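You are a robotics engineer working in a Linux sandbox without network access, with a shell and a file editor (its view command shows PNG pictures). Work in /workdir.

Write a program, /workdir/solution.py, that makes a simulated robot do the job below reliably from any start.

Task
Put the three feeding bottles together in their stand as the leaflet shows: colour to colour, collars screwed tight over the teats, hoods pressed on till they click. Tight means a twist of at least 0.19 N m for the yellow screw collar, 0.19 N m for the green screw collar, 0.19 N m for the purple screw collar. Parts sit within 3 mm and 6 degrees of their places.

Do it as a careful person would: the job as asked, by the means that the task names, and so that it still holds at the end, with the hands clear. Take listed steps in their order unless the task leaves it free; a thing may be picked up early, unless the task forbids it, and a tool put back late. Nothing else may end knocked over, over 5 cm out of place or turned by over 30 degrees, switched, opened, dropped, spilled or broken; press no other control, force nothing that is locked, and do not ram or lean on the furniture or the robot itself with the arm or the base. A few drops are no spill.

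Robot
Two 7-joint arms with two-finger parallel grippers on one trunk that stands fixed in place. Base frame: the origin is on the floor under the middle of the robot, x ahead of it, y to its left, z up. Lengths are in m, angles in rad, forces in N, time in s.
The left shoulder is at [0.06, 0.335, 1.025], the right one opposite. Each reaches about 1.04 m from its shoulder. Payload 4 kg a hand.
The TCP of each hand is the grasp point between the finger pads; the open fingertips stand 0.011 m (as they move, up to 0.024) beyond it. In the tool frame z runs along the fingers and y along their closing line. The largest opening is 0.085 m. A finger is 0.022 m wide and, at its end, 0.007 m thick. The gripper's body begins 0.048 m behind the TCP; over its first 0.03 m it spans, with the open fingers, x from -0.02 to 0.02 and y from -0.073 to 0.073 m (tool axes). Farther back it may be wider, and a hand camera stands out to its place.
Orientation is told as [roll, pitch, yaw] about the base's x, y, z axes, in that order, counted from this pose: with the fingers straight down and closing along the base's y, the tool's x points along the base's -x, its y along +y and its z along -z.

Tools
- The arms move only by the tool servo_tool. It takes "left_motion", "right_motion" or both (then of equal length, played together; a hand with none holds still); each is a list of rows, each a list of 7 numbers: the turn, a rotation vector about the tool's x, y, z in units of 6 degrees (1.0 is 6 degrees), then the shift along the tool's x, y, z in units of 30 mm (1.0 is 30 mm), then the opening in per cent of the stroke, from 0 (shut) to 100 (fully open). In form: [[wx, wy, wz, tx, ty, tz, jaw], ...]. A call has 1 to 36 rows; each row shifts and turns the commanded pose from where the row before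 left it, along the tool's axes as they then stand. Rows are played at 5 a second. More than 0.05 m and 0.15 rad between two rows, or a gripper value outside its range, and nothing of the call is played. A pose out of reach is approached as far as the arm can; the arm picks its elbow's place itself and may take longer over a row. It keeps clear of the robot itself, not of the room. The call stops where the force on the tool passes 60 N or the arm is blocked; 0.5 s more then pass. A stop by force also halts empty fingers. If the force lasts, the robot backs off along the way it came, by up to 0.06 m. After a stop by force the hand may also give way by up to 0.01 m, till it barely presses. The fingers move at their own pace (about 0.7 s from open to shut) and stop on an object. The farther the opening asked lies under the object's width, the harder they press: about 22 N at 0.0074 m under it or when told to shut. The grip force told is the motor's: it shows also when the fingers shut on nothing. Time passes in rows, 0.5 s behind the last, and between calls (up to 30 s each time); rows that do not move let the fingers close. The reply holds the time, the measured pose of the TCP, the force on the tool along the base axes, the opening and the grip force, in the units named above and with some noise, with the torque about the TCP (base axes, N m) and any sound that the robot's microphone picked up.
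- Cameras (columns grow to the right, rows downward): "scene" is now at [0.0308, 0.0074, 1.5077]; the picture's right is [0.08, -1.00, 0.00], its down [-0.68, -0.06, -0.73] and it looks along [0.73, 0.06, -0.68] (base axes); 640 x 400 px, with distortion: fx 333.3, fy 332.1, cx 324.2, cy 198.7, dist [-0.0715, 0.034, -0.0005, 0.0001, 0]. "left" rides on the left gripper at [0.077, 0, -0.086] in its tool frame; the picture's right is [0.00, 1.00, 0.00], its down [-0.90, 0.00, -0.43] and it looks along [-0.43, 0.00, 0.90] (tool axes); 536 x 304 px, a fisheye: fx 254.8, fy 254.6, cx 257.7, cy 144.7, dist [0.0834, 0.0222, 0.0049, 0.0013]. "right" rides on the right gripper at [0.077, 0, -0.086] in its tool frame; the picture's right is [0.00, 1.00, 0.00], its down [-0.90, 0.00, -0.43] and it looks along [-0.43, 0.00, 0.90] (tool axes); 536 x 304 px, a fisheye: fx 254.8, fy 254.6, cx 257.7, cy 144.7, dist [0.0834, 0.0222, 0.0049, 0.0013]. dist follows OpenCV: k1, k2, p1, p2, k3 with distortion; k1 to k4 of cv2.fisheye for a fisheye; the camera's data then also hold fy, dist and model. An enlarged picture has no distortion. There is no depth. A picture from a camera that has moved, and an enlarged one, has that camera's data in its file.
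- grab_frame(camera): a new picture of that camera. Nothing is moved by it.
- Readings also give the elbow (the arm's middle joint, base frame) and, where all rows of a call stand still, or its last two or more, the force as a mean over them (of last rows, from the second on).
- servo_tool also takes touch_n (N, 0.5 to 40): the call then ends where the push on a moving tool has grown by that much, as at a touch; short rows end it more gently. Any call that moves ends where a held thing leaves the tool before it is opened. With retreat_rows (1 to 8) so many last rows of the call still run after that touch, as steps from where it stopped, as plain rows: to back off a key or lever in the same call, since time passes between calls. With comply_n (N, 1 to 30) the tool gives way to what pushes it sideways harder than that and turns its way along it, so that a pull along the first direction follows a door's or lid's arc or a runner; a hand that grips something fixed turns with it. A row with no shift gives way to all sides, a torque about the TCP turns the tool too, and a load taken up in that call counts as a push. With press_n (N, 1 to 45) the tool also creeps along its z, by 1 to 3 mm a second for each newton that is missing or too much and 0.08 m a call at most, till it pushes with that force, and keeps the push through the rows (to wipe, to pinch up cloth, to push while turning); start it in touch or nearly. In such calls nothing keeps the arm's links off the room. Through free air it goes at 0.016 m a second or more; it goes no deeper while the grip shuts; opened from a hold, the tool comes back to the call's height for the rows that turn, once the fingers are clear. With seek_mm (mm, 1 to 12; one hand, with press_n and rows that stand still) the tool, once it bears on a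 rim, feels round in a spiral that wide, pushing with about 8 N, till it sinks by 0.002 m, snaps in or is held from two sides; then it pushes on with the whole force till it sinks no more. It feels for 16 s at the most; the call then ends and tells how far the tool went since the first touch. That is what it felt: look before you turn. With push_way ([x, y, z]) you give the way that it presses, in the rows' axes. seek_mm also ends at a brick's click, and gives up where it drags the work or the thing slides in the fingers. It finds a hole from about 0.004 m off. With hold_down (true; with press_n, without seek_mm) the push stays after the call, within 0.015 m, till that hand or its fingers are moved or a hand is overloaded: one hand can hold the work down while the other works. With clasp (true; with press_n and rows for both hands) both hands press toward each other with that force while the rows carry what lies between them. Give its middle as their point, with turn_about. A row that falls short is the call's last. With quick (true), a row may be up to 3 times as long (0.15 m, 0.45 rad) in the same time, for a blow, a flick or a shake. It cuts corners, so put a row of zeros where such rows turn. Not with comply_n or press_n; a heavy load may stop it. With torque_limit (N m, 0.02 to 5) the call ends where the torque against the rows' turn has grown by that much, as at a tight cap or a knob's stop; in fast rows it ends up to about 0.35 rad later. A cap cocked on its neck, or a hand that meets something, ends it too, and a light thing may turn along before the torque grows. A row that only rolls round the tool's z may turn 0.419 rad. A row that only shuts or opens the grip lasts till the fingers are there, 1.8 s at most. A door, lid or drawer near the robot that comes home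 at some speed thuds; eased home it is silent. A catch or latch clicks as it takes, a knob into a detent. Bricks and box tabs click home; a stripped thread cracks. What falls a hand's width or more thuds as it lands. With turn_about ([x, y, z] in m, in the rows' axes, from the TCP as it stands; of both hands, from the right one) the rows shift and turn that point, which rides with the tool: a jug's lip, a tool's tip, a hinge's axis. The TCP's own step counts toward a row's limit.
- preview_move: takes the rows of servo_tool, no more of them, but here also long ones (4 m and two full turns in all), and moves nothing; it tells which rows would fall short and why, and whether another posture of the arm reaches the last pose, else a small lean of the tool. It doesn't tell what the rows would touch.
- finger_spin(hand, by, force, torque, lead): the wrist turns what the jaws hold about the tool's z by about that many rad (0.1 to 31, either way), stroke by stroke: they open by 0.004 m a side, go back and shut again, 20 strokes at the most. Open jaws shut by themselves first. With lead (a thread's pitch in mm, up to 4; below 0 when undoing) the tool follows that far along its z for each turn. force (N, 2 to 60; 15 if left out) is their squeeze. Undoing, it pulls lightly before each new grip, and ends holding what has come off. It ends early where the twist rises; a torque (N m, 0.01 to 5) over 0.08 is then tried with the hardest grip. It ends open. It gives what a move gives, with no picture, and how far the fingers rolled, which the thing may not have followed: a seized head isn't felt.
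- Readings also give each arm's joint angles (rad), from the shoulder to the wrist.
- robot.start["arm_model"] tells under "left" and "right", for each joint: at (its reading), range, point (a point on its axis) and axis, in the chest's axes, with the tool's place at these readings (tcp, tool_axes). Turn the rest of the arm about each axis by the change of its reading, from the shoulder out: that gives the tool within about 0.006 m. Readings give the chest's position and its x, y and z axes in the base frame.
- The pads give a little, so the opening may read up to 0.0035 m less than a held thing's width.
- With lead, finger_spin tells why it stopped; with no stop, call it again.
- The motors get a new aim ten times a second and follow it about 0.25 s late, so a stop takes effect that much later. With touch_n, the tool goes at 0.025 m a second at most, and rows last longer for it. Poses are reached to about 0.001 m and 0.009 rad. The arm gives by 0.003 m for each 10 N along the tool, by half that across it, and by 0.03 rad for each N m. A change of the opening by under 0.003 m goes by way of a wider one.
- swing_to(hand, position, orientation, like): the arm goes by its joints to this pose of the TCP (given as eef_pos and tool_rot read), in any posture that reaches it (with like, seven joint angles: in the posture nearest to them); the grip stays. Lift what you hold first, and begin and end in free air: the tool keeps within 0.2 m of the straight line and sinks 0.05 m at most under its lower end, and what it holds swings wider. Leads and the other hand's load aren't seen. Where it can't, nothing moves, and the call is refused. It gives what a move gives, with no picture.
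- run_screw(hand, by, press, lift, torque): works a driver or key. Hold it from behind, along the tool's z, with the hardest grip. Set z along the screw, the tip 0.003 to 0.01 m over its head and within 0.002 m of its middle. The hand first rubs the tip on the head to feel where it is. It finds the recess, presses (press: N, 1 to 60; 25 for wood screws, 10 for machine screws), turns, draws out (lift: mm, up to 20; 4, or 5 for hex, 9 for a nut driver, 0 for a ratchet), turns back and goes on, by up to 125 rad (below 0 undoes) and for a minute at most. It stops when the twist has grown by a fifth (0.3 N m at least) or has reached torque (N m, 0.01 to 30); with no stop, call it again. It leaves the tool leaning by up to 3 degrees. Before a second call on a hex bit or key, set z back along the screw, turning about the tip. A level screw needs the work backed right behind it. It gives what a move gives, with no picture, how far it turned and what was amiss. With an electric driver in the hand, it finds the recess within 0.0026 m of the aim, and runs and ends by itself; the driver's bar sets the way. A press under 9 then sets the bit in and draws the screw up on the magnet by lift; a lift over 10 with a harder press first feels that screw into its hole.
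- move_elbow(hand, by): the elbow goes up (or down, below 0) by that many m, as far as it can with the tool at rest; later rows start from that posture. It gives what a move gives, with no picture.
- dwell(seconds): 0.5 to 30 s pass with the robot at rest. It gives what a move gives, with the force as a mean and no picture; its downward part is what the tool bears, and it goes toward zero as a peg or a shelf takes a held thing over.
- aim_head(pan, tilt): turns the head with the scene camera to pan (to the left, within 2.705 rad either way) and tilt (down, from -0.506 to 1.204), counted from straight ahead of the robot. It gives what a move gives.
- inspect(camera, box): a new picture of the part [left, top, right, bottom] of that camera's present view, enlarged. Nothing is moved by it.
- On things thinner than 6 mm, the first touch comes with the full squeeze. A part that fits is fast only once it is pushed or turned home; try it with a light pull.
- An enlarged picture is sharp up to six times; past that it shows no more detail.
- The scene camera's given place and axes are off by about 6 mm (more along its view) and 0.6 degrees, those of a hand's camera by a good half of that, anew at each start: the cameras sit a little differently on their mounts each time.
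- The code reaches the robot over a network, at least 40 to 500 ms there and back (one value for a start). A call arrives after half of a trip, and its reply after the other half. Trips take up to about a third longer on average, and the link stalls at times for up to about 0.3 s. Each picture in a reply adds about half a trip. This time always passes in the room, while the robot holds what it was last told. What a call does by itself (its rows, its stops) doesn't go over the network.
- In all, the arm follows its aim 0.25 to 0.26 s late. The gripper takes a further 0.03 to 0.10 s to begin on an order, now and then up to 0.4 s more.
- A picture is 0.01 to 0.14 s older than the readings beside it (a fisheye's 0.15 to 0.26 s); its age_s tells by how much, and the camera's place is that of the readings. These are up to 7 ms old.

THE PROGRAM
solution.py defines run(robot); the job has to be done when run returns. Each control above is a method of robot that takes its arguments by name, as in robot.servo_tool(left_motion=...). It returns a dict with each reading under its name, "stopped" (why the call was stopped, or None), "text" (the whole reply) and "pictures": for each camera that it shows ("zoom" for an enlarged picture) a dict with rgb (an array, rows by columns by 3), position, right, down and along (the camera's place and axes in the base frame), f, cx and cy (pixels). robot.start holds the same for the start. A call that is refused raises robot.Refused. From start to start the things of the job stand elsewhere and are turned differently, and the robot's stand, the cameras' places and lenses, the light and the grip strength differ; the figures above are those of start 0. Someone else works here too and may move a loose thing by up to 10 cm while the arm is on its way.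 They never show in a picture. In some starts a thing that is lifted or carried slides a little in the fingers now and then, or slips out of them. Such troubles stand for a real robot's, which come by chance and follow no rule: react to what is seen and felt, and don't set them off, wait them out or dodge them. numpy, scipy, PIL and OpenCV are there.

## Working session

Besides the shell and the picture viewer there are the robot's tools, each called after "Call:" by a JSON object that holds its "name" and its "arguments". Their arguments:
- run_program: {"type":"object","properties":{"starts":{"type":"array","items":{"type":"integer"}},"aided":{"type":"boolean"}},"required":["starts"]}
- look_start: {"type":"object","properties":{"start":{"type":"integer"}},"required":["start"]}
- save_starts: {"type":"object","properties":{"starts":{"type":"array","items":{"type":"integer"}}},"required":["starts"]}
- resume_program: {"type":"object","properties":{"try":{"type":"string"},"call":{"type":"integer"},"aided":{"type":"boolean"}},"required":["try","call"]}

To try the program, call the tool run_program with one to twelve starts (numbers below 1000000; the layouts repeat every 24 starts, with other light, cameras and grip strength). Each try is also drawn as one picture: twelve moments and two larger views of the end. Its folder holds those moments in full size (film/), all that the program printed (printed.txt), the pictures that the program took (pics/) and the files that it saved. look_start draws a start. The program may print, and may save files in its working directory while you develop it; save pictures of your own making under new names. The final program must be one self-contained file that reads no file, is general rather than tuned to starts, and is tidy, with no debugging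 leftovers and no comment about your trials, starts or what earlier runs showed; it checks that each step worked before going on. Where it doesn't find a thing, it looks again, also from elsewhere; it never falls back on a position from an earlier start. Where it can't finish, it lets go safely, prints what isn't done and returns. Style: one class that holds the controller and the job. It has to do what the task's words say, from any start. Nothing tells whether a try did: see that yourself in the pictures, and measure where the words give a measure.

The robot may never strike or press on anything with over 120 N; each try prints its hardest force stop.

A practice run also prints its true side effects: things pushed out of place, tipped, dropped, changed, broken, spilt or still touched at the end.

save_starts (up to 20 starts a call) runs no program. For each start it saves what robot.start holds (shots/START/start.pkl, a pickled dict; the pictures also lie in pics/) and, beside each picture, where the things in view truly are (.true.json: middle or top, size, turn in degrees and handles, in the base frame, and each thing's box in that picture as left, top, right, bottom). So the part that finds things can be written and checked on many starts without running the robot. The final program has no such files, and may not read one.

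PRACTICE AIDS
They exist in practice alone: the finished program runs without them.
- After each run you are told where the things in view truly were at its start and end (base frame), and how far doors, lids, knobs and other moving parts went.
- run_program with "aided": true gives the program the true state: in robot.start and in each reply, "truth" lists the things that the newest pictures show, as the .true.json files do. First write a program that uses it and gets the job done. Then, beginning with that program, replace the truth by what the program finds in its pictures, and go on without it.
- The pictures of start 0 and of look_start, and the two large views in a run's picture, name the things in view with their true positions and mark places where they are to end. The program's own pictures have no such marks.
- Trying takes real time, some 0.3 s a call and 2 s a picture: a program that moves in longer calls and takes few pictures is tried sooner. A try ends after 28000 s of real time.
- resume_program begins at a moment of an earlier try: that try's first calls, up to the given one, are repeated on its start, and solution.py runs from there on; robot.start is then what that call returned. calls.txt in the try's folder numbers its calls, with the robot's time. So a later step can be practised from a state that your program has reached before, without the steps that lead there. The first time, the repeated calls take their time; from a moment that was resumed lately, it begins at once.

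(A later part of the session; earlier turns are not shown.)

Call:
{"name": "run_program", "arguments": {"starts": [2,3,4,6,7,10,11,13,18,21,22,23], "aided": true}}

```text
start 2: the program ran to its end; ended at 455 s after 284 calls; force stops 0; side effects: fb tops is still touched; fb green collar is still touched; fb tops does not stay where it was left; picture: runs/019_start2/film.png
truly, at the start (base frame, m): bottle stand middle [0.56, 0.09, 0.915], turned -90.0 degrees; yellow feeding bottle middle [0.489, 0.577, 0.954], turned -85.0 degrees; wide teat middle [0.497, 0.37, 0.926], turned -5.0 degrees; green feeding bottle middle [0.475, 0.101, 0.954], turned 93.0 degrees; wide teat middle [0.644, 0.229, 0.922], turned -106.0 degrees; purple feeding bottle middle [0.602, 0.468, 0.958], turned -70.0 degrees; wide teat middle [0.498, 0.303, 0.926], turned 171.0 degrees; yellow screw collar middle [0.54, -0.298, 0.914], turned -70.0 degrees; yellow bottle hood middle [0.625, -0.11, 0.927], turned 105.0 degrees; green screw collar middle [0.483, -0.111, 0.915], turned 0.0 degrees; green bottle hood middle [0.618, -0.205, 0.927], turned -90.0 degrees; purple screw collar middle [0.53, -0.204, 0.914], turned -90.0 degrees; purple bottle hood middle [0.618, -0.291, 0.927], turned -90.0 degrees; bottle tray middle [0.558, 0.382, 0.906], turned -90.0 degrees; collar tray middle [0.574, -0.205, 0.906], turned -90.0 degrees; clear feeding bottle middle [0.745, 0.31, 0.975], turned -90.0 degrees
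truly, at the end (base frame, m): bottle stand middle [0.56, 0.09, 0.915], turned -90.0 degrees; yellow feeding bottle middle [0.559, 0.178, 0.962], turned -121.0 degrees; wide teat middle [0.545, 0.009, 1.036], turned -49.0 degrees; green feeding bottle middle [0.56, 0.091, 0.962], turned 77.0 degrees; wide teat middle [0.559, 0.178, 1.034], turned -43.0 degrees; purple feeding bottle middle [0.555, 0.005, 0.965], turned -130.0 degrees; wide teat middle [0.561, 0.091, 1.034], turned -171.0 degrees; yellow screw collar middle [0.559, 0.178, 1.018], turned 11.0 degrees; yellow bottle hood middle [0.7, 0.051, 1.022], turned 137.0 degrees; green screw collar middle [0.551, 0.091, 1.104], turned 16.0 degrees; green bottle hood middle [0.706, 0.0, 1.001], turned -69.0 degrees; purple screw collar middle [0.548, 0.008, 1.021], turned -73.0 degrees; purple bottle hood middle [0.712, -0.051, 0.981], turned -83.0 degrees; collar tray middle [0.637, 0.032, 1.025], turned -83.0 degrees; formula water dispenser amount dial middle [0.821, 0.072, 1.145], turned to 0.0 degrees (shut 0.0, open 110.0); probe thermometer power button middle [0.727, 0.178, 0.917], slid to -0.0 (shut 0.0, open 0.002)
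truly, parts that move: formula water dispenser amount dial turns from 0 (shut) to 110 (open) degrees: 0 at the start, 0 to 0 on the way, 0 at the end; formula water dispenser start button slides from 0 (shut) to 3 (open) mm: -0 at the start, -0 to -0 on the way, -0 at the end; probe thermometer power button slides from 0 (shut) to 2 (open) mm: -0 at the start, -0 to -0 on the way, -0 at the end
Traceback (most recent call last):
  File "solution.py", line 905, in run
    try: job.run()
         ~~~~~~~^^
  File "solution.py", line 792, in run
    self.assemble(kind)
    ~~~~~~~~~~~~~^^^^^^
  File "solution.py", line 778, in assemble
    self.fit(part, colour, plan)
    ~~~~~~~~^^^^^^^^^^^^^^^^^^^^
  File "solution.py", line 628, in fit
    raise RuntimeError(f"the {part.kind} does not go onto its place")
RuntimeError: the collar does not go onto its place

clock 455.0 fitted 8 tight set()

start 3: the program ran to its end; ended at 1002 s after 554 calls; force stops 0; side effects: none; picture: runs/019_start3/film.png
truly, at the start (base frame, m): bottle stand middle [0.56, 0.14, 0.915], turned -90.0 degrees; yellow feeding bottle middle [0.618, 0.531, 0.958], turned -85.0 degrees; wide teat middle [0.481, 0.658, 0.922], turned -143.0 degrees; green feeding bottle middle [0.658, 0.238, 0.954], turned -64.0 degrees; wide teat middle [0.475, 0.152, 0.922], turned 131.0 degrees; purple feeding bottle middle [0.597, 0.343, 0.958], turned 15.0 degrees; wide teat middle [0.503, 0.434, 0.926], turned 49.0 degrees; yellow screw collar middle [0.493, -0.21, 0.914], turned 48.0 degrees; yellow bottle hood middle [0.564, -0.04, 0.927], turned 174.0 degrees; green screw collar middle [0.444, 0.046, 0.91], turned -171.0 degrees; green bottle hood middle [0.587, -0.141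, 0.927], turned -90.0 degrees; purple screw collar middle [0.485, -0.079, 0.914], turned -97.0 degrees; purple bottle hood middle [0.587, -0.227, 0.927], turned -90.0 degrees; collar tray middle [0.543, -0.14, 0.906], turned -90.0 degrees; bottle tray middle [0.558, 0.432, 0.906], turned -90.0 degrees; clear feeding bottle middle [0.745, 0.36, 0.975], turned -90.0 degrees
truly, at the end (base frame, m): bottle stand middle [0.561, 0.139, 0.915], turned -90.0 degrees; yellow feeding bottle middle [0.561, 0.227, 0.962], turned -147.0 degrees; green feeding bottle middle [0.56, 0.139, 0.962], turned -77.0 degrees; purple feeding bottle middle [0.56, 0.051, 0.962], turned -6.0 degrees; yellow screw collar middle [0.561, 0.227, 1.014], turned -84.0 degrees; yellow bottle hood middle [0.561, 0.227, 1.04], turned 176.0 degrees; green screw collar middle [0.56, 0.139, 1.014], turned 8.0 degrees; green bottle hood middle [0.56, 0.139, 1.04], turned -69.0 degrees; purple screw collar middle [0.56, 0.051, 1.014], turned 73.0 degrees; purple bottle hood middle [0.56, 0.051, 1.04], turned -24.0 degrees; bottle leaflet middle [0.644, 0.835, 1.033], turned -84.0 degrees; bottle tray middle [0.558, 0.432, 0.906], turned -90.0 degrees
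truly, parts that move: formula water dispenser amount dial turns from 0 (shut) to 110 (open) degrees: 0 at the start, 0 to 0 on the way, 0 at the end; formula water dispenser start button slides from 0 (shut) to 3 (open) mm: -0 at the start, -0 to -0 on the way, -0 at the end; probe thermometer power button slides from 0 (shut) to 2 (open) mm: -0 at the start, -0 to -0 on the way, -0 at the end
clock 1002.2 fitted 12 tight {'yellow', 'green', 'purple'}

start 4: the program ran to its end; ended at 1094 s after 626 calls; force stops 0; side effects: none; picture: runs/019_start4/film.png
truly, at the start (base frame, m): bottle stand middle [0.66, 0.04, 0.915], turned -90.0 degrees; yellow feeding bottle middle [0.763, 0.01, 0.954], turned -174.0 degrees; wide teat middle [0.69, 0.256, 0.926], turned 38.0 degrees; green feeding bottle middle [0.546, -0.012, 0.954], turned 28.0 degrees; wide teat middle [0.763, 0.135, 0.922], turned -101.0 degrees; purple feeding bottle middle [0.626, 0.359, 0.958], turned -103.0 degrees; wide teat middle [0.572, 0.114, 0.922], turned -75.0 degrees; yellow screw collar middle [0.61, -0.331, 0.914], turned -88.0 degrees; yellow bottle hood middle [0.776, -0.107, 0.923], turned 67.0 degrees; green screw collar middle [0.604, -0.159, 0.914], turned -88.0 degrees; green bottle hood middle [0.695, -0.242, 0.927], turned -88.0 degrees; purple screw collar middle [0.607, -0.245, 0.914], turned -88.0 degrees; purple bottle hood middle [0.698, -0.328, 0.927], turned -88.0 degrees; collar tray middle [0.651, -0.244, 0.906], turned -88.0 degrees
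truly, at the end (base frame, m): bottle stand middle [0.66, 0.04, 0.915], turned -90.0 degrees; yellow feeding bottle middle [0.659, 0.129, 0.962], turned -168.0 degrees; wide teat middle [0.662, -0.047, 1.034], turned -34.0 degrees; green feeding bottle middle [0.661, 0.04, 0.962], turned -3.0 degrees; wide teat middle [0.658, 0.129, 1.034], turned -84.0 degrees; purple feeding bottle middle [0.661, -0.047, 0.962], turned -158.0 degrees; wide teat middle [0.661, 0.04, 1.034], turned -90.0 degrees; yellow screw collar middle [0.659, 0.129, 1.014], turned -168.0 degrees; yellow bottle hood middle [0.659, 0.129, 1.04], turned 117.0 degrees; green screw collar middle [0.661, 0.04, 1.014], turned 120.0 degrees; green bottle hood middle [0.661, 0.04, 1.04], turned -35.0 degrees; purple screw collar middle [0.661, -0.047, 1.014], turned 83.0 degrees; purple bottle hood middle [0.661, -0.047, 1.04], turned -3.0 degrees
truly, parts that move: formula water dispenser amount dial turns from 0 (shut) to 110 (open) degrees: 0 at the start, 0 to 0 on the way, 0 at the end; probe thermometer power button slides from 0 (shut) to 2 (open) mm: -0 at the start, -0 to -0 on the way, -0 at the end; formula water dispenser start button slides from 0 (shut) to 3 (open) mm: -0 at the start, -0 to -0 on the way, -0 at the end
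clock 1093.7 fitted 12 tight {'green', 'yellow', 'purple'}

start 6: the program ran to its end; ended at 1128 s after 623 calls; force stops 0; side effects: none; picture: runs/019_start6/film.png
truly, at the start (base frame, m): bottle stand middle [0.56, 0.196, 0.915], turned -89.0 degrees; yellow feeding bottle middle [0.601, 0.51, 0.958], turned -6.0 degrees; wide teat middle [0.465, 0.304, 0.922], turned -139.0 degrees; green feeding bottle middle [0.659, 0.15, 0.954], turned 31.0 degrees; wide teat middle [0.522, 0.522, 0.926], turned -173.0 degrees; purple feeding bottle middle [0.555, 0.383, 0.958], turned -169.0 degrees; wide teat middle [0.684, 0.506, 0.922], turned -142.0 degrees; yellow screw collar middle [0.517, -0.181, 0.914], turned -99.0 degrees; yellow bottle hood middle [0.452, 0.128, 0.923], turned -155.0 degrees; green screw collar middle [0.502, -0.005, 0.914], turned -91.0 degrees; green bottle hood middle [0.589, -0.092, 0.927], turned -91.0 degrees; purple screw collar middle [0.501, -0.091, 0.914], turned -91.0 degrees; purple bottle hood middle [0.589, -0.178, 0.927], turned -91.0 degrees; collar tray middle [0.545, -0.092, 0.906], turned -91.0 degrees; squeezed orange peel middle [0.735, -0.05, 0.913], turned -90.0 degrees; orange half middle [0.68, -0.338, 0.922], turned -90.0 degrees
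truly, at the end (base frame, m): bottle stand middle [0.56, 0.198, 0.915], turned -89.0 degrees; yellow feeding bottle middle [0.558, 0.286, 0.962], turned -61.0 degrees; green feeding bottle middle [0.56, 0.198, 0.962], turned 33.0 degrees; wide teat middle [0.558, 0.286, 1.034], turned 158.0 degrees; purple feeding bottle middle [0.562, 0.109, 0.962], turned -179.0 degrees; yellow screw collar middle [0.558, 0.286, 1.014], turned 114.0 degrees; yellow bottle hood middle [0.558, 0.286, 1.04], turned -143.0 degrees; green screw collar middle [0.56, 0.198, 1.014], turned 99.0 degrees; green bottle hood middle [0.56, 0.198, 1.04], turned -77.0 degrees; purple screw collar middle [0.562, 0.109, 1.014], turned 102.0 degrees; purple bottle hood middle [0.562, 0.109, 1.04], turned -100.0 degrees; bottle leaflet middle [0.582, 0.865, 1.033], turned -98.0 degrees; bottle tray middle [0.558, 0.482, 0.906], turned -90.0 degrees
truly, parts that move: formula water dispenser amount dial turns from 0 (shut) to 110 (open) degrees: 0 at the start, 0 to 0 on the way, 0 at the end; probe thermometer power button slides from 0 (shut) to 2 (open) mm: -0 at the start, -0 to -0 on the way, -0 at the end; formula water dispenser start button slides from 0 (shut) to 3 (open) mm: -0 at the start, -0 to -0 on the way, -0 at the end; soda maker gas button slides from 0 (shut) to 6 (open) mm: -0 at the start, -0 to -0 on the way, -0 at the end
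clock 1128.2 fitted 12 tight {'purple', 'green', 'yellow'}

start 7: the program ran to its end; ended at 956 s after 504 calls; force stops 0; side effects: none; picture: runs/019_start7/film.png
truly, at the start (base frame, m): bottle stand middle [0.61, 0.04, 0.915], turned -90.0 degrees; yellow feeding bottle middle [0.652, 0.332, 0.958], turned -110.0 degrees; wide teat middle [0.543, 0.531, 0.922], turned 95.0 degrees; green feeding bottle middle [0.627, 0.236, 0.958], turned -4.0 degrees; wide teat middle [0.712, 0.102, 0.922], turned -169.0 degrees; purple feeding bottle middle [0.652, 0.418, 0.958], turned -70.0 degrees; wide teat middle [0.518, 0.141, 0.922], turned 156.0 degrees; yellow screw collar middle [0.555, -0.336, 0.914], turned -91.0 degrees; yellow bottle hood middle [0.506, 0.002, 0.923], turned -172.0 degrees; green screw collar middle [0.558, -0.164, 0.914], turned -91.0 degrees; green bottle hood middle [0.712, -0.026, 0.923], turned -8.0 degrees; purple screw collar middle [0.557, -0.25, 0.914], turned -91.0 degrees; purple bottle hood middle [0.64, -0.297, 0.927], turned 8.0 degrees; collar tray middle [0.601, -0.25, 0.906], turned -91.0 degrees; bottle tray middle [0.608, 0.332, 0.906], turned -90.0 degrees
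truly, at the end (base frame, m): bottle stand middle [0.611, 0.04, 0.915], turned -90.0 degrees; yellow feeding bottle middle [0.611, 0.127, 0.962], turned -160.0 degrees; wide teat middle [0.612, -0.049, 1.034], turned -1.0 degrees; green feeding bottle middle [0.611, 0.04, 0.962], turned -32.0 degrees; wide teat middle [0.611, 0.127, 1.034], turned -145.0 degrees; purple feeding bottle middle [0.611, -0.049, 0.962], turned -134.0 degrees; wide teat middle [0.611, 0.039, 1.034], turned -170.0 degrees; yellow screw collar middle [0.611, 0.127, 1.014], turned 169.0 degrees; yellow bottle hood middle [0.506, 0.002, 0.923], turned -172.0 degrees; green screw collar middle [0.611, 0.04, 1.014], turned 94.0 degrees; green bottle hood middle [0.712, -0.026, 0.923], turned -8.0 degrees; purple screw collar middle [0.611, -0.049, 1.014], turned 91.0 degrees; purple bottle hood middle [0.542, -0.308, 0.927], turned -167.0 degrees; collar tray middle [0.601, -0.25, 0.906], turned -91.0 degrees; squeezed orange peel middle [0.785, -0.2, 0.913], turned -90.0 degrees; orange half middle [0.73, -0.488, 0.922], turned -90.0 degrees
truly, parts that move: formula water dispenser amount dial turns from 0 (shut) to 110 (open) degrees: 0 at the start, 0 to 0 on the way, 0 at the end; formula water dispenser start button slides from 0 (shut) to 3 (open) mm: -0 at the start, -0 to -0 on the way, -0 at the end; probe thermometer power button slides from 0 (shut) to 2 (open) mm: -0 at the start, -0 to -0 on the way, -0 at the end
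e 611, in fit
    plan = self.pick(hand, part, plan.pick, self.seat(part.kind, colour), self.stack(colour))
  File "solution.py", line 561, in pick
    self.withdraw(hand)
    ~~~~~~~~~~~~~^^^^^^
  File "solution.py", line 530, in withdraw
    self.go(hand, *self.climb(hand, self.pose(hand)) or [self.pose(hand)], step=0.025)
    ~~~~~~~^^^^^^^^^^^^^^^^^^^^^^^^^^^^^^^^^^^^^^^^^^^^^^^^^^^^^^^^^^^^^^^^^^^^^^^^^^^
  File "solution.py", line 255, in go
    raise RuntimeError(f"the {hand} hand was stopped on its way: {self.state['stopped']}")
RuntimeError: the right hand was stopped on its way: stopped in row 9 (right hand): the held thing left the tool; the commanded pose is now the measured one

clock 956.1 fitted 9 tight {'purple', 'green', 'yellow'}

start 10: the program ran to its end; ended at 998 s after 555 calls; force stops 0; side effects: none; picture: runs/019_start10/film.png
truly, at the start (base frame, m): bottle stand middle [0.61, 0.09, 0.915], turned -90.0 degrees; yellow feeding bottle middle [0.659, 0.375, 0.958], turned -108.0 degrees; wide teat middle [0.566, 0.457, 0.926], turned -88.0 degrees; green feeding bottle middle [0.663, 0.289, 0.958], turned -88.0 degrees; wide teat middle [0.554, 0.646, 0.922], turned -61.0 degrees; purple feeding bottle middle [0.656, 0.461, 0.958], turned -68.0 degrees; wide teat middle [0.55, 0.367, 0.926], turned 11.0 degrees; yellow screw collar middle [0.551, -0.293, 0.914], turned -89.0 degrees; yellow bottle hood middle [0.709, -0.018, 0.923], turned 120.0 degrees; green screw collar middle [0.522, 0.002, 0.91], turned -180.0 degrees; green bottle hood middle [0.638, -0.206, 0.927], turned -89.0 degrees; purple screw collar middle [0.532, -0.121, 0.914], turned -18.0 degrees; purple bottle hood middle [0.732, -0.294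, 0.923], turned -50.0 degrees; collar tray middle [0.594, -0.206, 0.906], turned -89.0 degrees; bottle tray middle [0.615, 0.373, 0.906], turned -88.0 degrees
truly, at the end (base frame, m): bottle stand middle [0.61, 0.09, 0.915], turned -90.0 degrees; yellow feeding bottle middle [0.61, 0.179, 0.962], turned -179.0 degrees; wide teat middle [0.61, 0.179, 1.034], turned -117.0 degrees; green feeding bottle middle [0.61, 0.09, 0.962], turned -147.0 degrees; wide teat middle [0.61, 0.003, 1.034], turned -155.0 degrees; purple feeding bottle middle [0.61, 0.003, 0.962], turned -141.0 degrees; wide teat middle [0.609, 0.09, 1.034], turned -16.0 degrees; yellow screw collar middle [0.61, 0.179, 1.014], turned -177.0 degrees; yellow bottle hood middle [0.61, 0.179, 1.04], turned 97.0 degrees; green screw collar middle [0.61, 0.09, 1.014], turned -74.0 degrees; green bottle hood middle [0.61, 0.09, 1.04], turned -14.0 degrees; purple screw collar middle [0.61, 0.003, 1.014], turned -172.0 degrees; purple bottle hood middle [0.61, 0.003, 1.04], turned -2.0 degrees
truly, parts that move: formula water dispenser amount dial turns from 0 (shut) to 110 (open) degrees: 0 at the start, 0 to 0 on the way, 0 at the end; formula water dispenser start button slides from 0 (shut) to 3 (open) mm: -0 at the start, -0 to -0 on the way, -0 at the end; probe thermometer power button slides from 0 (shut) to 2 (open) mm: -0 at the start, -0 to -0 on the way, -0 at the end
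clock 998.3 fitted 12 tight {'purple', 'yellow', 'green'}

start 11: the program ran to its end; ended at 1083 s after 578 calls; force stops 0; side effects: none; picture: runs/019_start11/film.png
truly, at the start (base frame, m): bottle stand middle [0.63, -0.02, 0.915], turned -124.0 degrees; yellow feeding bottle middle [0.652, 0.282, 0.958], turned -110.0 degrees; wide teat middle [0.544, 0.279, 0.926], turned -7.0 degrees; green feeding bottle middle [0.632, 0.192, 0.958], turned -177.0 degrees; wide teat middle [0.735, 0.406, 0.922], turned 0.0 degrees; purple feeding bottle middle [0.647, 0.383, 0.958], turned 136.0 degrees; wide teat middle [0.562, 0.196, 0.926], turned -90.0 degrees; yellow screw collar middle [0.564, -0.388, 0.914], turned -90.0 degrees; yellow bottle hood middle [0.665, -0.226, 0.927], turned 108.0 degrees; green screw collar middle [0.564, -0.216, 0.914], turned -90.0 degrees; green bottle hood middle [0.652, -0.302, 0.927], turned -90.0 degrees; purple screw collar middle [0.554, -0.303, 0.914], turned -163.0 degrees; purple bottle hood middle [0.733, -0.377, 0.923], turned -114.0 degrees; collar tray middle [0.608, -0.302, 0.906], turned -90.0 degrees; bottle tray middle [0.608, 0.282, 0.906], turned -90.0 degrees; clear feeding bottle middle [0.795, 0.21, 0.975], turned -90.0 degrees
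truly, at the end (base frame, m): bottle stand middle [0.631, -0.02, 0.915], turned -124.0 degrees; yellow feeding bottle middle [0.679, 0.054, 0.962], turned -110.0 degrees; wide teat middle [0.584, -0.094, 1.034], turned -42.0 degrees; green feeding bottle middle [0.632, -0.02, 0.962], turned -145.0 degrees; wide teat middle [0.68, 0.054, 1.034], turned -52.0 degrees; purple feeding bottle middle [0.584, -0.094, 0.962], turned 92.0 degrees; wide teat middle [0.633, -0.019, 1.034], turned -107.0 degrees; yellow screw collar middle [0.679, 0.054, 1.014], turned 164.0 degrees; yellow bottle hood middle [0.679, 0.054, 1.04], turned 80.0 degrees; green screw collar middle [0.632, -0.02, 1.014], turned 89.0 degrees; green bottle hood middle [0.632, -0.02, 1.04], turned -65.0 degrees; purple screw collar middle [0.584, -0.094, 1.014], turned 46.0 degrees; purple bottle hood middle [0.584, -0.094, 1.04], turned -66.0 degrees; bottle leaflet middle [0.672, 0.662, 1.033], turned -85.0 degrees
truly, parts that move: formula water dispenser amount dial turns from 0 (shut) to 110 (open) degrees: 0 at the start, 0 to 0 on the way, 0 at the end; probe thermometer power button slides from 0 (shut) to 2 (open) mm: -0 at the start, -0 to -0 on the way, -0 at the end
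clock 1082.9 fitted 12 tight {'green', 'yellow', 'purple'}

start 13: the program ran to its end; ended at 173 s after 100 calls; force stops 0; side effects: none; picture: runs/019_start13/film.png
truly, at the start (base frame, m): bottle stand middle [0.66, 0.14, 0.915], turned -90.0 degrees; yellow feeding bottle middle [0.781, 0.522, 0.954], turned -92.0 degrees; wide teat middle [0.706, 0.416, 0.926], turned 143.0 degrees; green feeding bottle middle [0.702, 0.346, 0.958], turned -90.0 degrees; wide teat middle [0.593, 0.337, 0.926], turned -33.0 degrees; purple feeding bottle middle [0.646, 0.506, 0.958], turned 48.0 degrees; wide teat middle [0.748, 0.264, 0.922], turned 165.0 degrees; yellow screw collar middle [0.781, -0.186, 0.91], turned 93.0 degrees; yellow bottle hood middle [0.658, -0.057, 0.927], turned 71.0 degrees; green screw collar middle [0.564, 0.074, 0.91], turned -170.0 degrees; green bottle hood middle [0.702, -0.152, 0.927], turned -90.0 degrees; purple screw collar middle [0.617, -0.225, 0.914], turned -67.0 degrees; purple bottle hood middle [0.702, -0.238, 0.927], turned -90.0 degrees; collar tray middle [0.658, -0.152, 0.906], turned -90.0 degrees; bottle tray middle [0.658, 0.432, 0.906], turned -90.0 degrees
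truly, at the end (base frame, m): bottle stand middle [0.66, 0.14, 0.915], turned -90.0 degrees; yellow feeding bottle middle [0.66, 0.228, 0.962], turned -136.0 degrees; wide teat middle [0.706, 0.416, 0.926], turned 143.0 degrees; green feeding bottle middle [0.661, 0.14, 0.962], turned -116.0 degrees; wide teat middle [0.593, 0.337, 0.926], turned -33.0 degrees; purple feeding bottle middle [0.647, 0.495, 0.958], turned 73.0 degrees; wide teat middle [0.748, 0.264, 0.922], turned 165.0 degrees; yellow screw collar middle [0.781, -0.186, 0.91], turned 93.0 degrees; yellow bottle hood middle [0.658, -0.057, 0.927], turned 71.0 degrees; green screw collar middle [0.564, 0.074, 0.91], turned -170.0 degrees; green bottle hood middle [0.702, -0.152, 0.927], turned -90.0 degrees; purple screw collar middle [0.617, -0.225, 0.914], turned -67.0 degrees; purple bottle hood middle [0.702, -0.238, 0.927], turned -90.0 degrees; bottle tray middle [0.658, 0.432, 0.906], turned -90.0 degrees; clear feeding bottle middle [0.845, 0.36, 0.975], turned -90.0 degrees; pink baby bottle teat middle [0.925, 0.565, 1.061], turned -90.0 degrees
truly, parts that move: formula water dispenser amount dial turns from 0 (shut) to 110 (open) degrees: 0 at the start, 0 to 0 on the way, 0 at the end; probe thermometer power button slides from 0 (shut) to 2 (open) mm: -0 at the start, -0 to -0 on the way, -0 at the end
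ine 611, in fit
    plan = self.pick(hand, part, plan.pick, self.seat(part.kind, colour), self.stack(colour))
  File "solution.py", line 561, in pick
    self.withdraw(hand)
    ~~~~~~~~~~~~~^^^^^^
  File "solution.py", line 530, in withdraw
    self.go(hand, *self.climb(hand, self.pose(hand)) or [self.pose(hand)], step=0.025)
    ~~~~~~~^^^^^^^^^^^^^^^^^^^^^^^^^^^^^^^^^^^^^^^^^^^^^^^^^^^^^^^^^^^^^^^^^^^^^^^^^^^
  File "solution.py", line 255, in go
    raise RuntimeError(f"the {hand} hand was stopped on its way: {self.state['stopped']}")
RuntimeError: the left hand was stopped on its way: stopped in row 6 (left hand): the held thing left the tool; the commanded pose is now the measured one

clock 172.5 fitted 2 tight set()

start 18: the program ran to its end; ended at 769 s after 352 calls; force stops 0; side effects: none; picture: runs/019_start18/film.png
truly, at the start (base frame, m): bottle stand middle [0.558, 0.196, 0.915], turned -93.0 degrees; yellow feeding bottle middle [0.602, 0.485, 0.958], turned -111.0 degrees; wide teat middle [0.479, 0.713, 0.922], turned -81.0 degrees; green feeding bottle middle [0.459, 0.192, 0.954], turned -87.0 degrees; wide teat middle [0.653, 0.231, 0.922], turned -63.0 degrees; purple feeding bottle middle [0.604, 0.571, 0.958], turned -71.0 degrees; wide teat middle [0.665, 0.157, 0.922], turned 48.0 degrees; yellow screw collar middle [0.543, -0.197, 0.914], turned -157.0 degrees; yellow bottle hood middle [0.602, -0.016, 0.927], turned -90.0 degrees; green screw collar middle [0.504, -0.009, 0.914], turned -8.0 degrees; green bottle hood middle [0.602, -0.102, 0.927], turned -90.0 degrees; purple screw collar middle [0.514, -0.102, 0.914], turned -90.0 degrees; purple bottle hood middle [0.684, 0.053, 0.923], turned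 -1.0 degrees; collar tray middle [0.558, -0.102, 0.906], turned -90.0 degrees; squeezed orange peel middle [0.735, -0.05, 0.913], turned -90.0 degrees; orange half middle [0.68, -0.338, 0.922], turned -90.0 degrees
truly, at the end (base frame, m): bottle stand middle [0.558, 0.196, 0.915], turned -93.0 degrees; yellow feeding bottle middle [0.564, 0.283, 0.962], turned -91.0 degrees; wide teat middle [0.553, 0.109, 1.034], turned -168.0 degrees; green feeding bottle middle [0.557, 0.195, 0.962], turned -113.0 degrees; wide teat middle [0.557, 0.195, 1.034], turned -139.0 degrees; purple feeding bottle middle [0.553, 0.109, 0.962], turned -150.0 degrees; wide teat middle [0.564, 0.283, 1.034], turned 89.0 degrees; yellow screw collar middle [0.564, 0.283, 1.018], turned -96.0 degrees; yellow bottle hood middle [0.602, -0.016, 0.927], turned -90.0 degrees; green screw collar middle [0.504, -0.009, 0.914], turned -8.0 degrees; green bottle hood middle [0.602, -0.102, 0.927], turned -90.0 degrees; purple screw collar middle [0.553, 0.109, 1.018], turned -80.0 degrees; purple bottle hood middle [0.684, 0.053, 0.923], turned -1.0 degrees; collar tray middle [0.558, -0.102, 0.906], turned -90.0 degrees; squeezed orange peel middle [0.735, -0.05, 0.913], turned -90.0 degrees; formula water dispenser amount dial middle [0.821, 0.172, 1.145], turned to 0.0 degrees (shut 0.0, open 110.0)
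truly, parts that move: formula water dispenser amount dial turns from 0 (shut) to 110 (open) degrees: 0 at the start, 0 to 0 on the way, 0 at the end; probe thermometer power button slides from 0 (shut) to 2 (open) mm: -0 at the start, -0 to -0 on the way, -0 at the end; formula water dispenser start button slides from 0 (shut) to 3 (open) mm: -0 at the start, -0 to -0 on the way, -0 at the end
Traceback (most recent call last):
  File "solution.py", line 905, in run
    try: job.run()
         ~~~~~~~^^
  File "solution.py", line 792, in run
    self.assemble(kind)
    ~~~~~~~~~~~~~^^^^^^
  File "solution.py", line 779, in assemble
    raise RuntimeError(f"a {kind} could not be fitted")
RuntimeError: a collar could not be fitted

clock 769.3 fitted 8 tight set()

start 21: the program ran to its end; ended at 1195 s after 554 calls; force stops 0; side effects: none; picture: runs/019_start21/film.png
truly, at the start (base frame, m): bottle stand middle [0.562, 0.038, 0.915], turned -88.0 degrees; yellow feeding bottle middle [0.638, 0.325, 0.958], turned -90.0 degrees; wide teat middle [0.54, 0.301, 0.926], turned -104.0 degrees; green feeding bottle middle [0.615, 0.251, 0.958], turned -95.0 degrees; wide teat middle [0.465, 0.019, 0.922], turned -51.0 degrees; purple feeding bottle middle [0.629, 0.422, 0.958], turned -75.0 degrees; wide teat middle [0.665, 0.163, 0.922], turned 64.0 degrees; yellow screw collar middle [0.514, -0.338, 0.914], turned -90.0 degrees; yellow bottle hood middle [0.666, -0.054, 0.923], turned -2.0 degrees; green screw collar middle [0.514, -0.166, 0.914], turned -90.0 degrees; green bottle hood middle [0.68, -0.328, 0.923], turned 10.0 degrees; purple screw collar middle [0.504, -0.254, 0.914], turned 70.0 degrees; purple bottle hood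 middle [0.602, -0.338, 0.927], turned -90.0 degrees; bottle tray middle [0.578, 0.34, 0.906], turned -95.0 degrees; probe thermometer power button middle [0.727, 0.128, 0.917], slid to -0.0 (shut 0.0, open 0.002); clear feeding bottle middle [0.745, 0.26, 0.975], turned -90.0 degrees
truly, at the end (base frame, m): bottle stand middle [0.562, 0.038, 0.915], turned -88.0 degrees; yellow feeding bottle middle [0.559, 0.125, 0.962], turned -152.0 degrees; green feeding bottle middle [0.562, 0.037, 0.962], turned -107.0 degrees; wide teat middle [0.565, -0.05, 1.034], turned -63.0 degrees; purple feeding bottle middle [0.565, -0.051, 0.962], turned -140.0 degrees; wide teat middle [0.559, 0.125, 1.034], turned -13.0 degrees; yellow screw collar middle [0.559, 0.125, 1.014], turned -178.0 degrees; yellow bottle hood middle [0.559, 0.125, 1.04], turned 7.0 degrees; green screw collar middle [0.562, 0.037, 1.014], turned 106.0 degrees; green bottle hood middle [0.562, 0.037, 1.04], turned 57.0 degrees; purple screw collar middle [0.565, -0.051, 1.014], turned -74.0 degrees; purple bottle hood middle [0.565, -0.051, 1.04], turned -50.0 degrees; bottle leaflet middle [0.645, 0.735, 1.033], turned -88.0 degrees
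truly, parts that move: probe thermometer power button slides from 0 (shut) to 2 (open) mm: -0 at the start, -0 to -0 on the way, -0 at the end; soda maker gas button slides from 0 (shut) to 6 (open) mm: -0 at the start, -0 to -0 on the way, -0 at the end; formula water dispenser amount dial turns from 0 (shut) to 110 (open) degrees: 0 at the start, 0 to 0 on the way, 0 at the end; formula water dispenser start button slides from 0 (shut) to 3 (open) mm: -0 at the start, -0 to -0 on the way, -0 at the end; steam steriliser start button slides from 0 (shut) to 3 (open) mm: -0 at the start, -0 to -0 on the way, -0 at the end
clock 1195.0 fitted 12 tight {'yellow', 'green', 'purple'}

start 22: the program ran to its end; ended at 1026 s after 570 calls; force stops 0; side effects: none; picture: runs/019_start22/film.png
truly, at the start (base frame, m): bottle stand middle [0.61, 0.14, 0.915], turned -90.0 degrees; yellow feeding bottle middle [0.642, 0.441, 0.958], turned -113.0 degrees; wide teat middle [0.557, 0.531, 0.926], turned -93.0 degrees; green feeding bottle middle [0.637, 0.355, 0.958], turned -93.0 degrees; wide teat middle [0.52, 0.245, 0.922], turned 79.0 degrees; purple feeding bottle middle [0.647, 0.526, 0.958], turned -73.0 degrees; wide teat middle [0.521, 0.176, 0.922], turned -77.0 degrees; yellow screw collar middle [0.575, -0.176, 0.914], turned 35.0 degrees; yellow bottle hood middle [0.71, 0.234, 0.923], turned -76.0 degrees; green screw collar middle [0.599, -0.05, 0.914], turned -180.0 degrees; green bottle hood middle [0.663, -0.145, 0.927], turned -92.0 degrees; purple screw collar middle [0.705, 0.072, 0.91], turned -72.0 degrees; purple bottle hood middle [0.661, -0.231, 0.927], turned -92.0 degrees; collar tray middle [0.619, -0.144,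 0.906], turned -92.0 degrees
truly, at the end (base frame, m): bottle stand middle [0.61, 0.139, 0.915], turned -90.0 degrees; yellow feeding bottle middle [0.61, 0.227, 0.962], turned -173.0 degrees; wide teat middle [0.61, 0.227, 1.034], turned -104.0 degrees; green feeding bottle middle [0.61, 0.138, 0.962], turned -125.0 degrees; wide teat middle [0.611, 0.051, 1.034], turned 102.0 degrees; purple feeding bottle middle [0.611, 0.051, 0.962], turned -148.0 degrees; wide teat middle [0.61, 0.138, 1.034], turned -127.0 degrees; yellow screw collar middle [0.61, 0.227, 1.014], turned -126.0 degrees; yellow bottle hood middle [0.61, 0.227, 1.04], turned -58.0 degrees; green screw collar middle [0.61, 0.138, 1.014], turned 22.0 degrees; green bottle hood middle [0.61, 0.138, 1.04], turned 2.0 degrees; purple screw collar middle [0.611, 0.051, 1.014], turned 100.0 degrees; purple bottle hood middle [0.611, 0.051, 1.04], turned -37.0 degrees
truly, parts that move: formula water dispenser amount dial turns from 0 (shut) to 110 (open) degrees: 0 at the start, 0 to 0 on the way, 0 at the end; formula water dispenser start button slides from 0 (shut) to 3 (open) mm: -0 at the start, -0 to -0 on the way, -0 at the end; probe thermometer power button slides from 0 (shut) to 2 (open) mm: -0 at the start, -0 to -0 on the way, -0 at the end
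clock 1026.1 fitted 12 tight {'yellow', 'green', 'purple'}

start 23: the program ran to its end; ended at 1079 s after 614 calls; force stops 0; side effects: none; picture: runs/019_start23/film.png
truly, at the start (base frame, m): bottle stand middle [0.666, 0.099, 0.915], turned -99.0 degrees; yellow feeding bottle middle [0.641, 0.33, 0.958], turned 79.0 degrees; wide teat middle [0.792, 0.456, 0.922], turned 5.0 degrees; green feeding bottle middle [0.557, 0.128, 0.954], turned -89.0 degrees; wide teat middle [0.545, 0.401, 0.926], turned 56.0 degrees; purple feeding bottle middle [0.652, 0.468, 0.958], turned -70.0 degrees; wide teat middle [0.565, 0.565, 0.922], turned 127.0 degrees; yellow screw collar middle [0.564, -0.288, 0.914], turned -90.0 degrees; yellow bottle hood middle [0.652, -0.116, 0.927], turned -90.0 degrees; green screw collar middle [0.564, -0.116, 0.914], turned -90.0 degrees; green bottle hood middle [0.732, -0.234, 0.923], turned -111.0 degrees; purple screw collar middle [0.522, 0.01, 0.91], turned 34.0 degrees; purple bottle hood middle [0.56, -0.194, 0.927], turned -4.0 degrees; collar tray middle [0.608, -0.202, 0.906], turned -90.0 degrees
truly, at the end (base frame, m): bottle stand middle [0.667, 0.098, 0.915], turned -99.0 degrees; yellow feeding bottle middle [0.68, 0.185, 0.962], turned 95.0 degrees; wide teat middle [0.679, 0.185, 1.034], turned -26.0 degrees; green feeding bottle middle [0.667, 0.098, 0.962], turned -127.0 degrees; wide teat middle [0.653, 0.011, 1.034], turned 29.0 degrees; purple feeding bottle middle [0.653, 0.011, 0.962], turned -108.0 degrees; yellow screw collar middle [0.68, 0.185, 1.014], turned 134.0 degrees; yellow bottle hood middle [0.68, 0.185, 1.04], turned -106.0 degrees; green screw collar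 middle [0.667, 0.098, 1.014], turned 95.0 degrees; green bottle hood middle [0.667, 0.098, 1.04], turned -55.0 degrees; purple screw collar middle [0.653, 0.011, 1.014], turned -152.0 degrees; purple bottle hood middle [0.653, 0.011, 1.04], turned 31.0 degrees
truly, parts that move: formula water dispenser amount dial turns from 0 (shut) to 110 (open) degrees: 0 at the start, 0 to 0 on the way, 0 at the end; formula water dispenser start button slides from 0 (shut) to 3 (open) mm: -0 at the start, -0 to -0 on the way, -0 at the end; probe thermometer power button slides from 0 (shut) to 2 (open) mm: -0 at the start, -0 to -0 on the way, -0 at the end; steam steriliser start button slides from 0 (shut) to 3 (open) mm: -0 at the start, -0 to -0 on the way, -0 at the end
clock 1078.8 fitted 12 tight {'green', 'yellow', 'purple'}
```

```bash
cd /workdir; for r in 2 3 4 6 7 10 11 13 18 21 22 23; do echo == $r $(grep -h " g [1-9][0-9]" runs/019_start$r/log.txt | head -1 | grep -o " g [0-9.]*") fits $(grep -c "NOTE FIT" runs/019_start$r/log.txt) ins $(grep -c "'touch_n': 3" runs/019_start$r/log.txt) swings $(grep -c swing runs/019_start$r/log.txt); grep -hE "SLID|MOVED|LOST|DROP|not seen|reach|thud|REFUS|left the tool" runs/019_start$r/log.txt | sed 's/ F \[.*\]  *\(stopped\|\[\)/ \1/' | cut -c1-170 | head -9; done; grep -h "NOTE stroke" runs/019_start{3,11}/log.txt | awk '{printf "%s ", $0}' | sed 's/NOTE stroke//g; s/twist //g; s/0\././g' | cut -c1-1500
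```

```text
== 2 g 36.9 fits 9 ins 8 swings 1
GRIP collar [ 1.2 -0.4  0.8] tilt 17 expected 0.3 SLID
GRIP collar [ 1.   0.3 -1.2] tilt 19 expected 0.1 SLID
GRIP collar [ 0.1 -0.5  1. ] tilt 22 expected 0.2 SLID
== 3 g 26.5 fits 13 ins 15 swings 7
LOST bottle green [0.666, 0.141, 0.954]
MOVED green feeding bottle [0.658 0.238 0.9  ] [0.666 0.141 0.9  ] 0
GRIP hood [ 2.1 -0.2  0. ] tilt 1 expected 0.0 SLID
GRIP hood [-1.5  0.2 -0. ] tilt 1 expected 0.4 SLID
GRIP hood [ 1.3  0.3 -0.9] tilt 1 expected 0.8 SLID
== 4 g 33.1 fits 12 ins 27 swings 6
== 6 g 40.5 fits 12 ins 30 swings 7
GRIP teat [-1.4  0.1 -0.1] tilt 30 expected 30.0 SLID
== 7 g 39.1 fits 10 ins 17 swings 6
GRIP teat [-2.6 -0.6  7.7] tilt 20 expected 18.1 SLID
GRIP teat [ 0.2 -1.  -0. ] tilt 9 expected 0.1 SLID
GRIP teat [-0.1 -1.3  0.1] tilt 9 expected 0.2 SLID
GRIP teat [ 0.4 -1.5  0.4] tilt 9 expected 0.2 SLID
GRIP teat [-0.3 -0.5 -0.3] tilt 9 expected 0.2 SLID
GRIP teat [-0.  -0.7 -0.1] tilt 9 expected 0.2 SLID
GRIP teat [-0.7 -0.9  0.2] tilt 9 expected 0.2 SLID
MOVED wide teat [0.611 0.128 1.014] [0.611 0.128 1.014] 9
GRIP teat [-1.9 -0.2  1.3] tilt 1 expected 0.5 SLID
== 10 g 43.8 fits 12 ins 15 swings 6
GRIP collar [-1.5  0.1  0.7] tilt 0 expected 0.2 SLID
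== 11 g 43.6 fits 13 ins 16 swings 6
LOST teat None [0.747, 0.353, 0.922]
MOVED wide teat [0.735 0.406 0.9  ] [0.747 0.353 0.9  ] 0
== 13 g 34.6 fits 3 ins 2 swings 0
GRIP bottle [-0.6 -0.2  3.3] tilt 4 expected 4.0 SLID
#100 [172.5|161] servo l n=6 [0.6449, 0.5043, 1.1207] h16.1 l12.3 r-0.2 stopped in row 6 (left hand): the held thing left the tool; the commanded pose is now the  
RuntimeError: the left hand was stopped on its way: stopped in row 6 (left hand): the held thing left the tool; the commanded pose is now the measured one
== 18 g 34.5 fits 18 ins 10 swings 0
== 21 g 24.3 fits 13 ins 15 swings 6
LOST bottle purple [0.569, 0.411, 0.958]
MOVED purple feeding bottle [0.629 0.422 0.904] [0.569 0.411 0.904] 0
== 22 g 34.6 fits 12 ins 17 swings 8
#418 [746.7|788] servo l n=6 [0.6077, 0.0518, 1.1179] h77.8 l0.1 r0.6 F [-0.3, 0.4, 0.0] T [0.0, 0.0, 0.02] o 0.068 g 0.1 q [0.48, 0.9, 0.13, 0.19, -0.11, 2.04, -1.81] {'
#420 [748.5|790] servo l n=4 [0.6066, 0.0534, 1.1238] h77.8 l-0.2 r0.9 ['left hand out of reach, approached as far as the arm can: row 2 (row 2: joint 6 at its end (1 is 
#436 [797.2|824] servo l n=21 [0.6066, 0.0551, 1.1201] h66.3 l0.2 r0.4 ['left hand out of reach, approached as far as the arm can: row 18 (row 18: joint 6 at its end (1 i
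#438 [798.1|826] servo l n=1 [0.6074, 0.0542, 1.1197] h66.7 l0.2 r0.3 ['left hand out of reach, approached as far as the arm can: row 1 (row 1: joint 6 at its end (1 is a
== 23 g 34.6 fits 12 ins 23 swings 6
GRIP bottle [-3.9 -0.1  3.8] tilt 2 expected 0.4 SLID
GRIP bottle [1.3 0.3 0.3] tilt 0 expected 0.4 SLID
 5 [.25]  5 [.22]  5 [.29 .31 .25 .28 .24]  5 [.23]  5 [.28 .22 .25 .19 .14]  5 [.26]  5 [.32 .27 .28 .23 .19]  5 [.36 .31 .23 .2  .35]  5 [.17]  5 [.21]  5 [.27]  5 [.32 .31 .31 .17 .32]  6 [.18]  6 [.28 .19 .24 .23 .27]  6 [.28 .24 .21 .27 .29]  6 [.32 .29 .31 .21 .31]  8 [.22]  8 [.21]  8 [.24]  8 [.28 .29 .32 .17 .03]  8 [.4  .3  .32 .26 .2 ]  5 [.21]  5 [.28 .23 .26 .17 .14]  5 [.29 .3  .34 .3  .26] 
```

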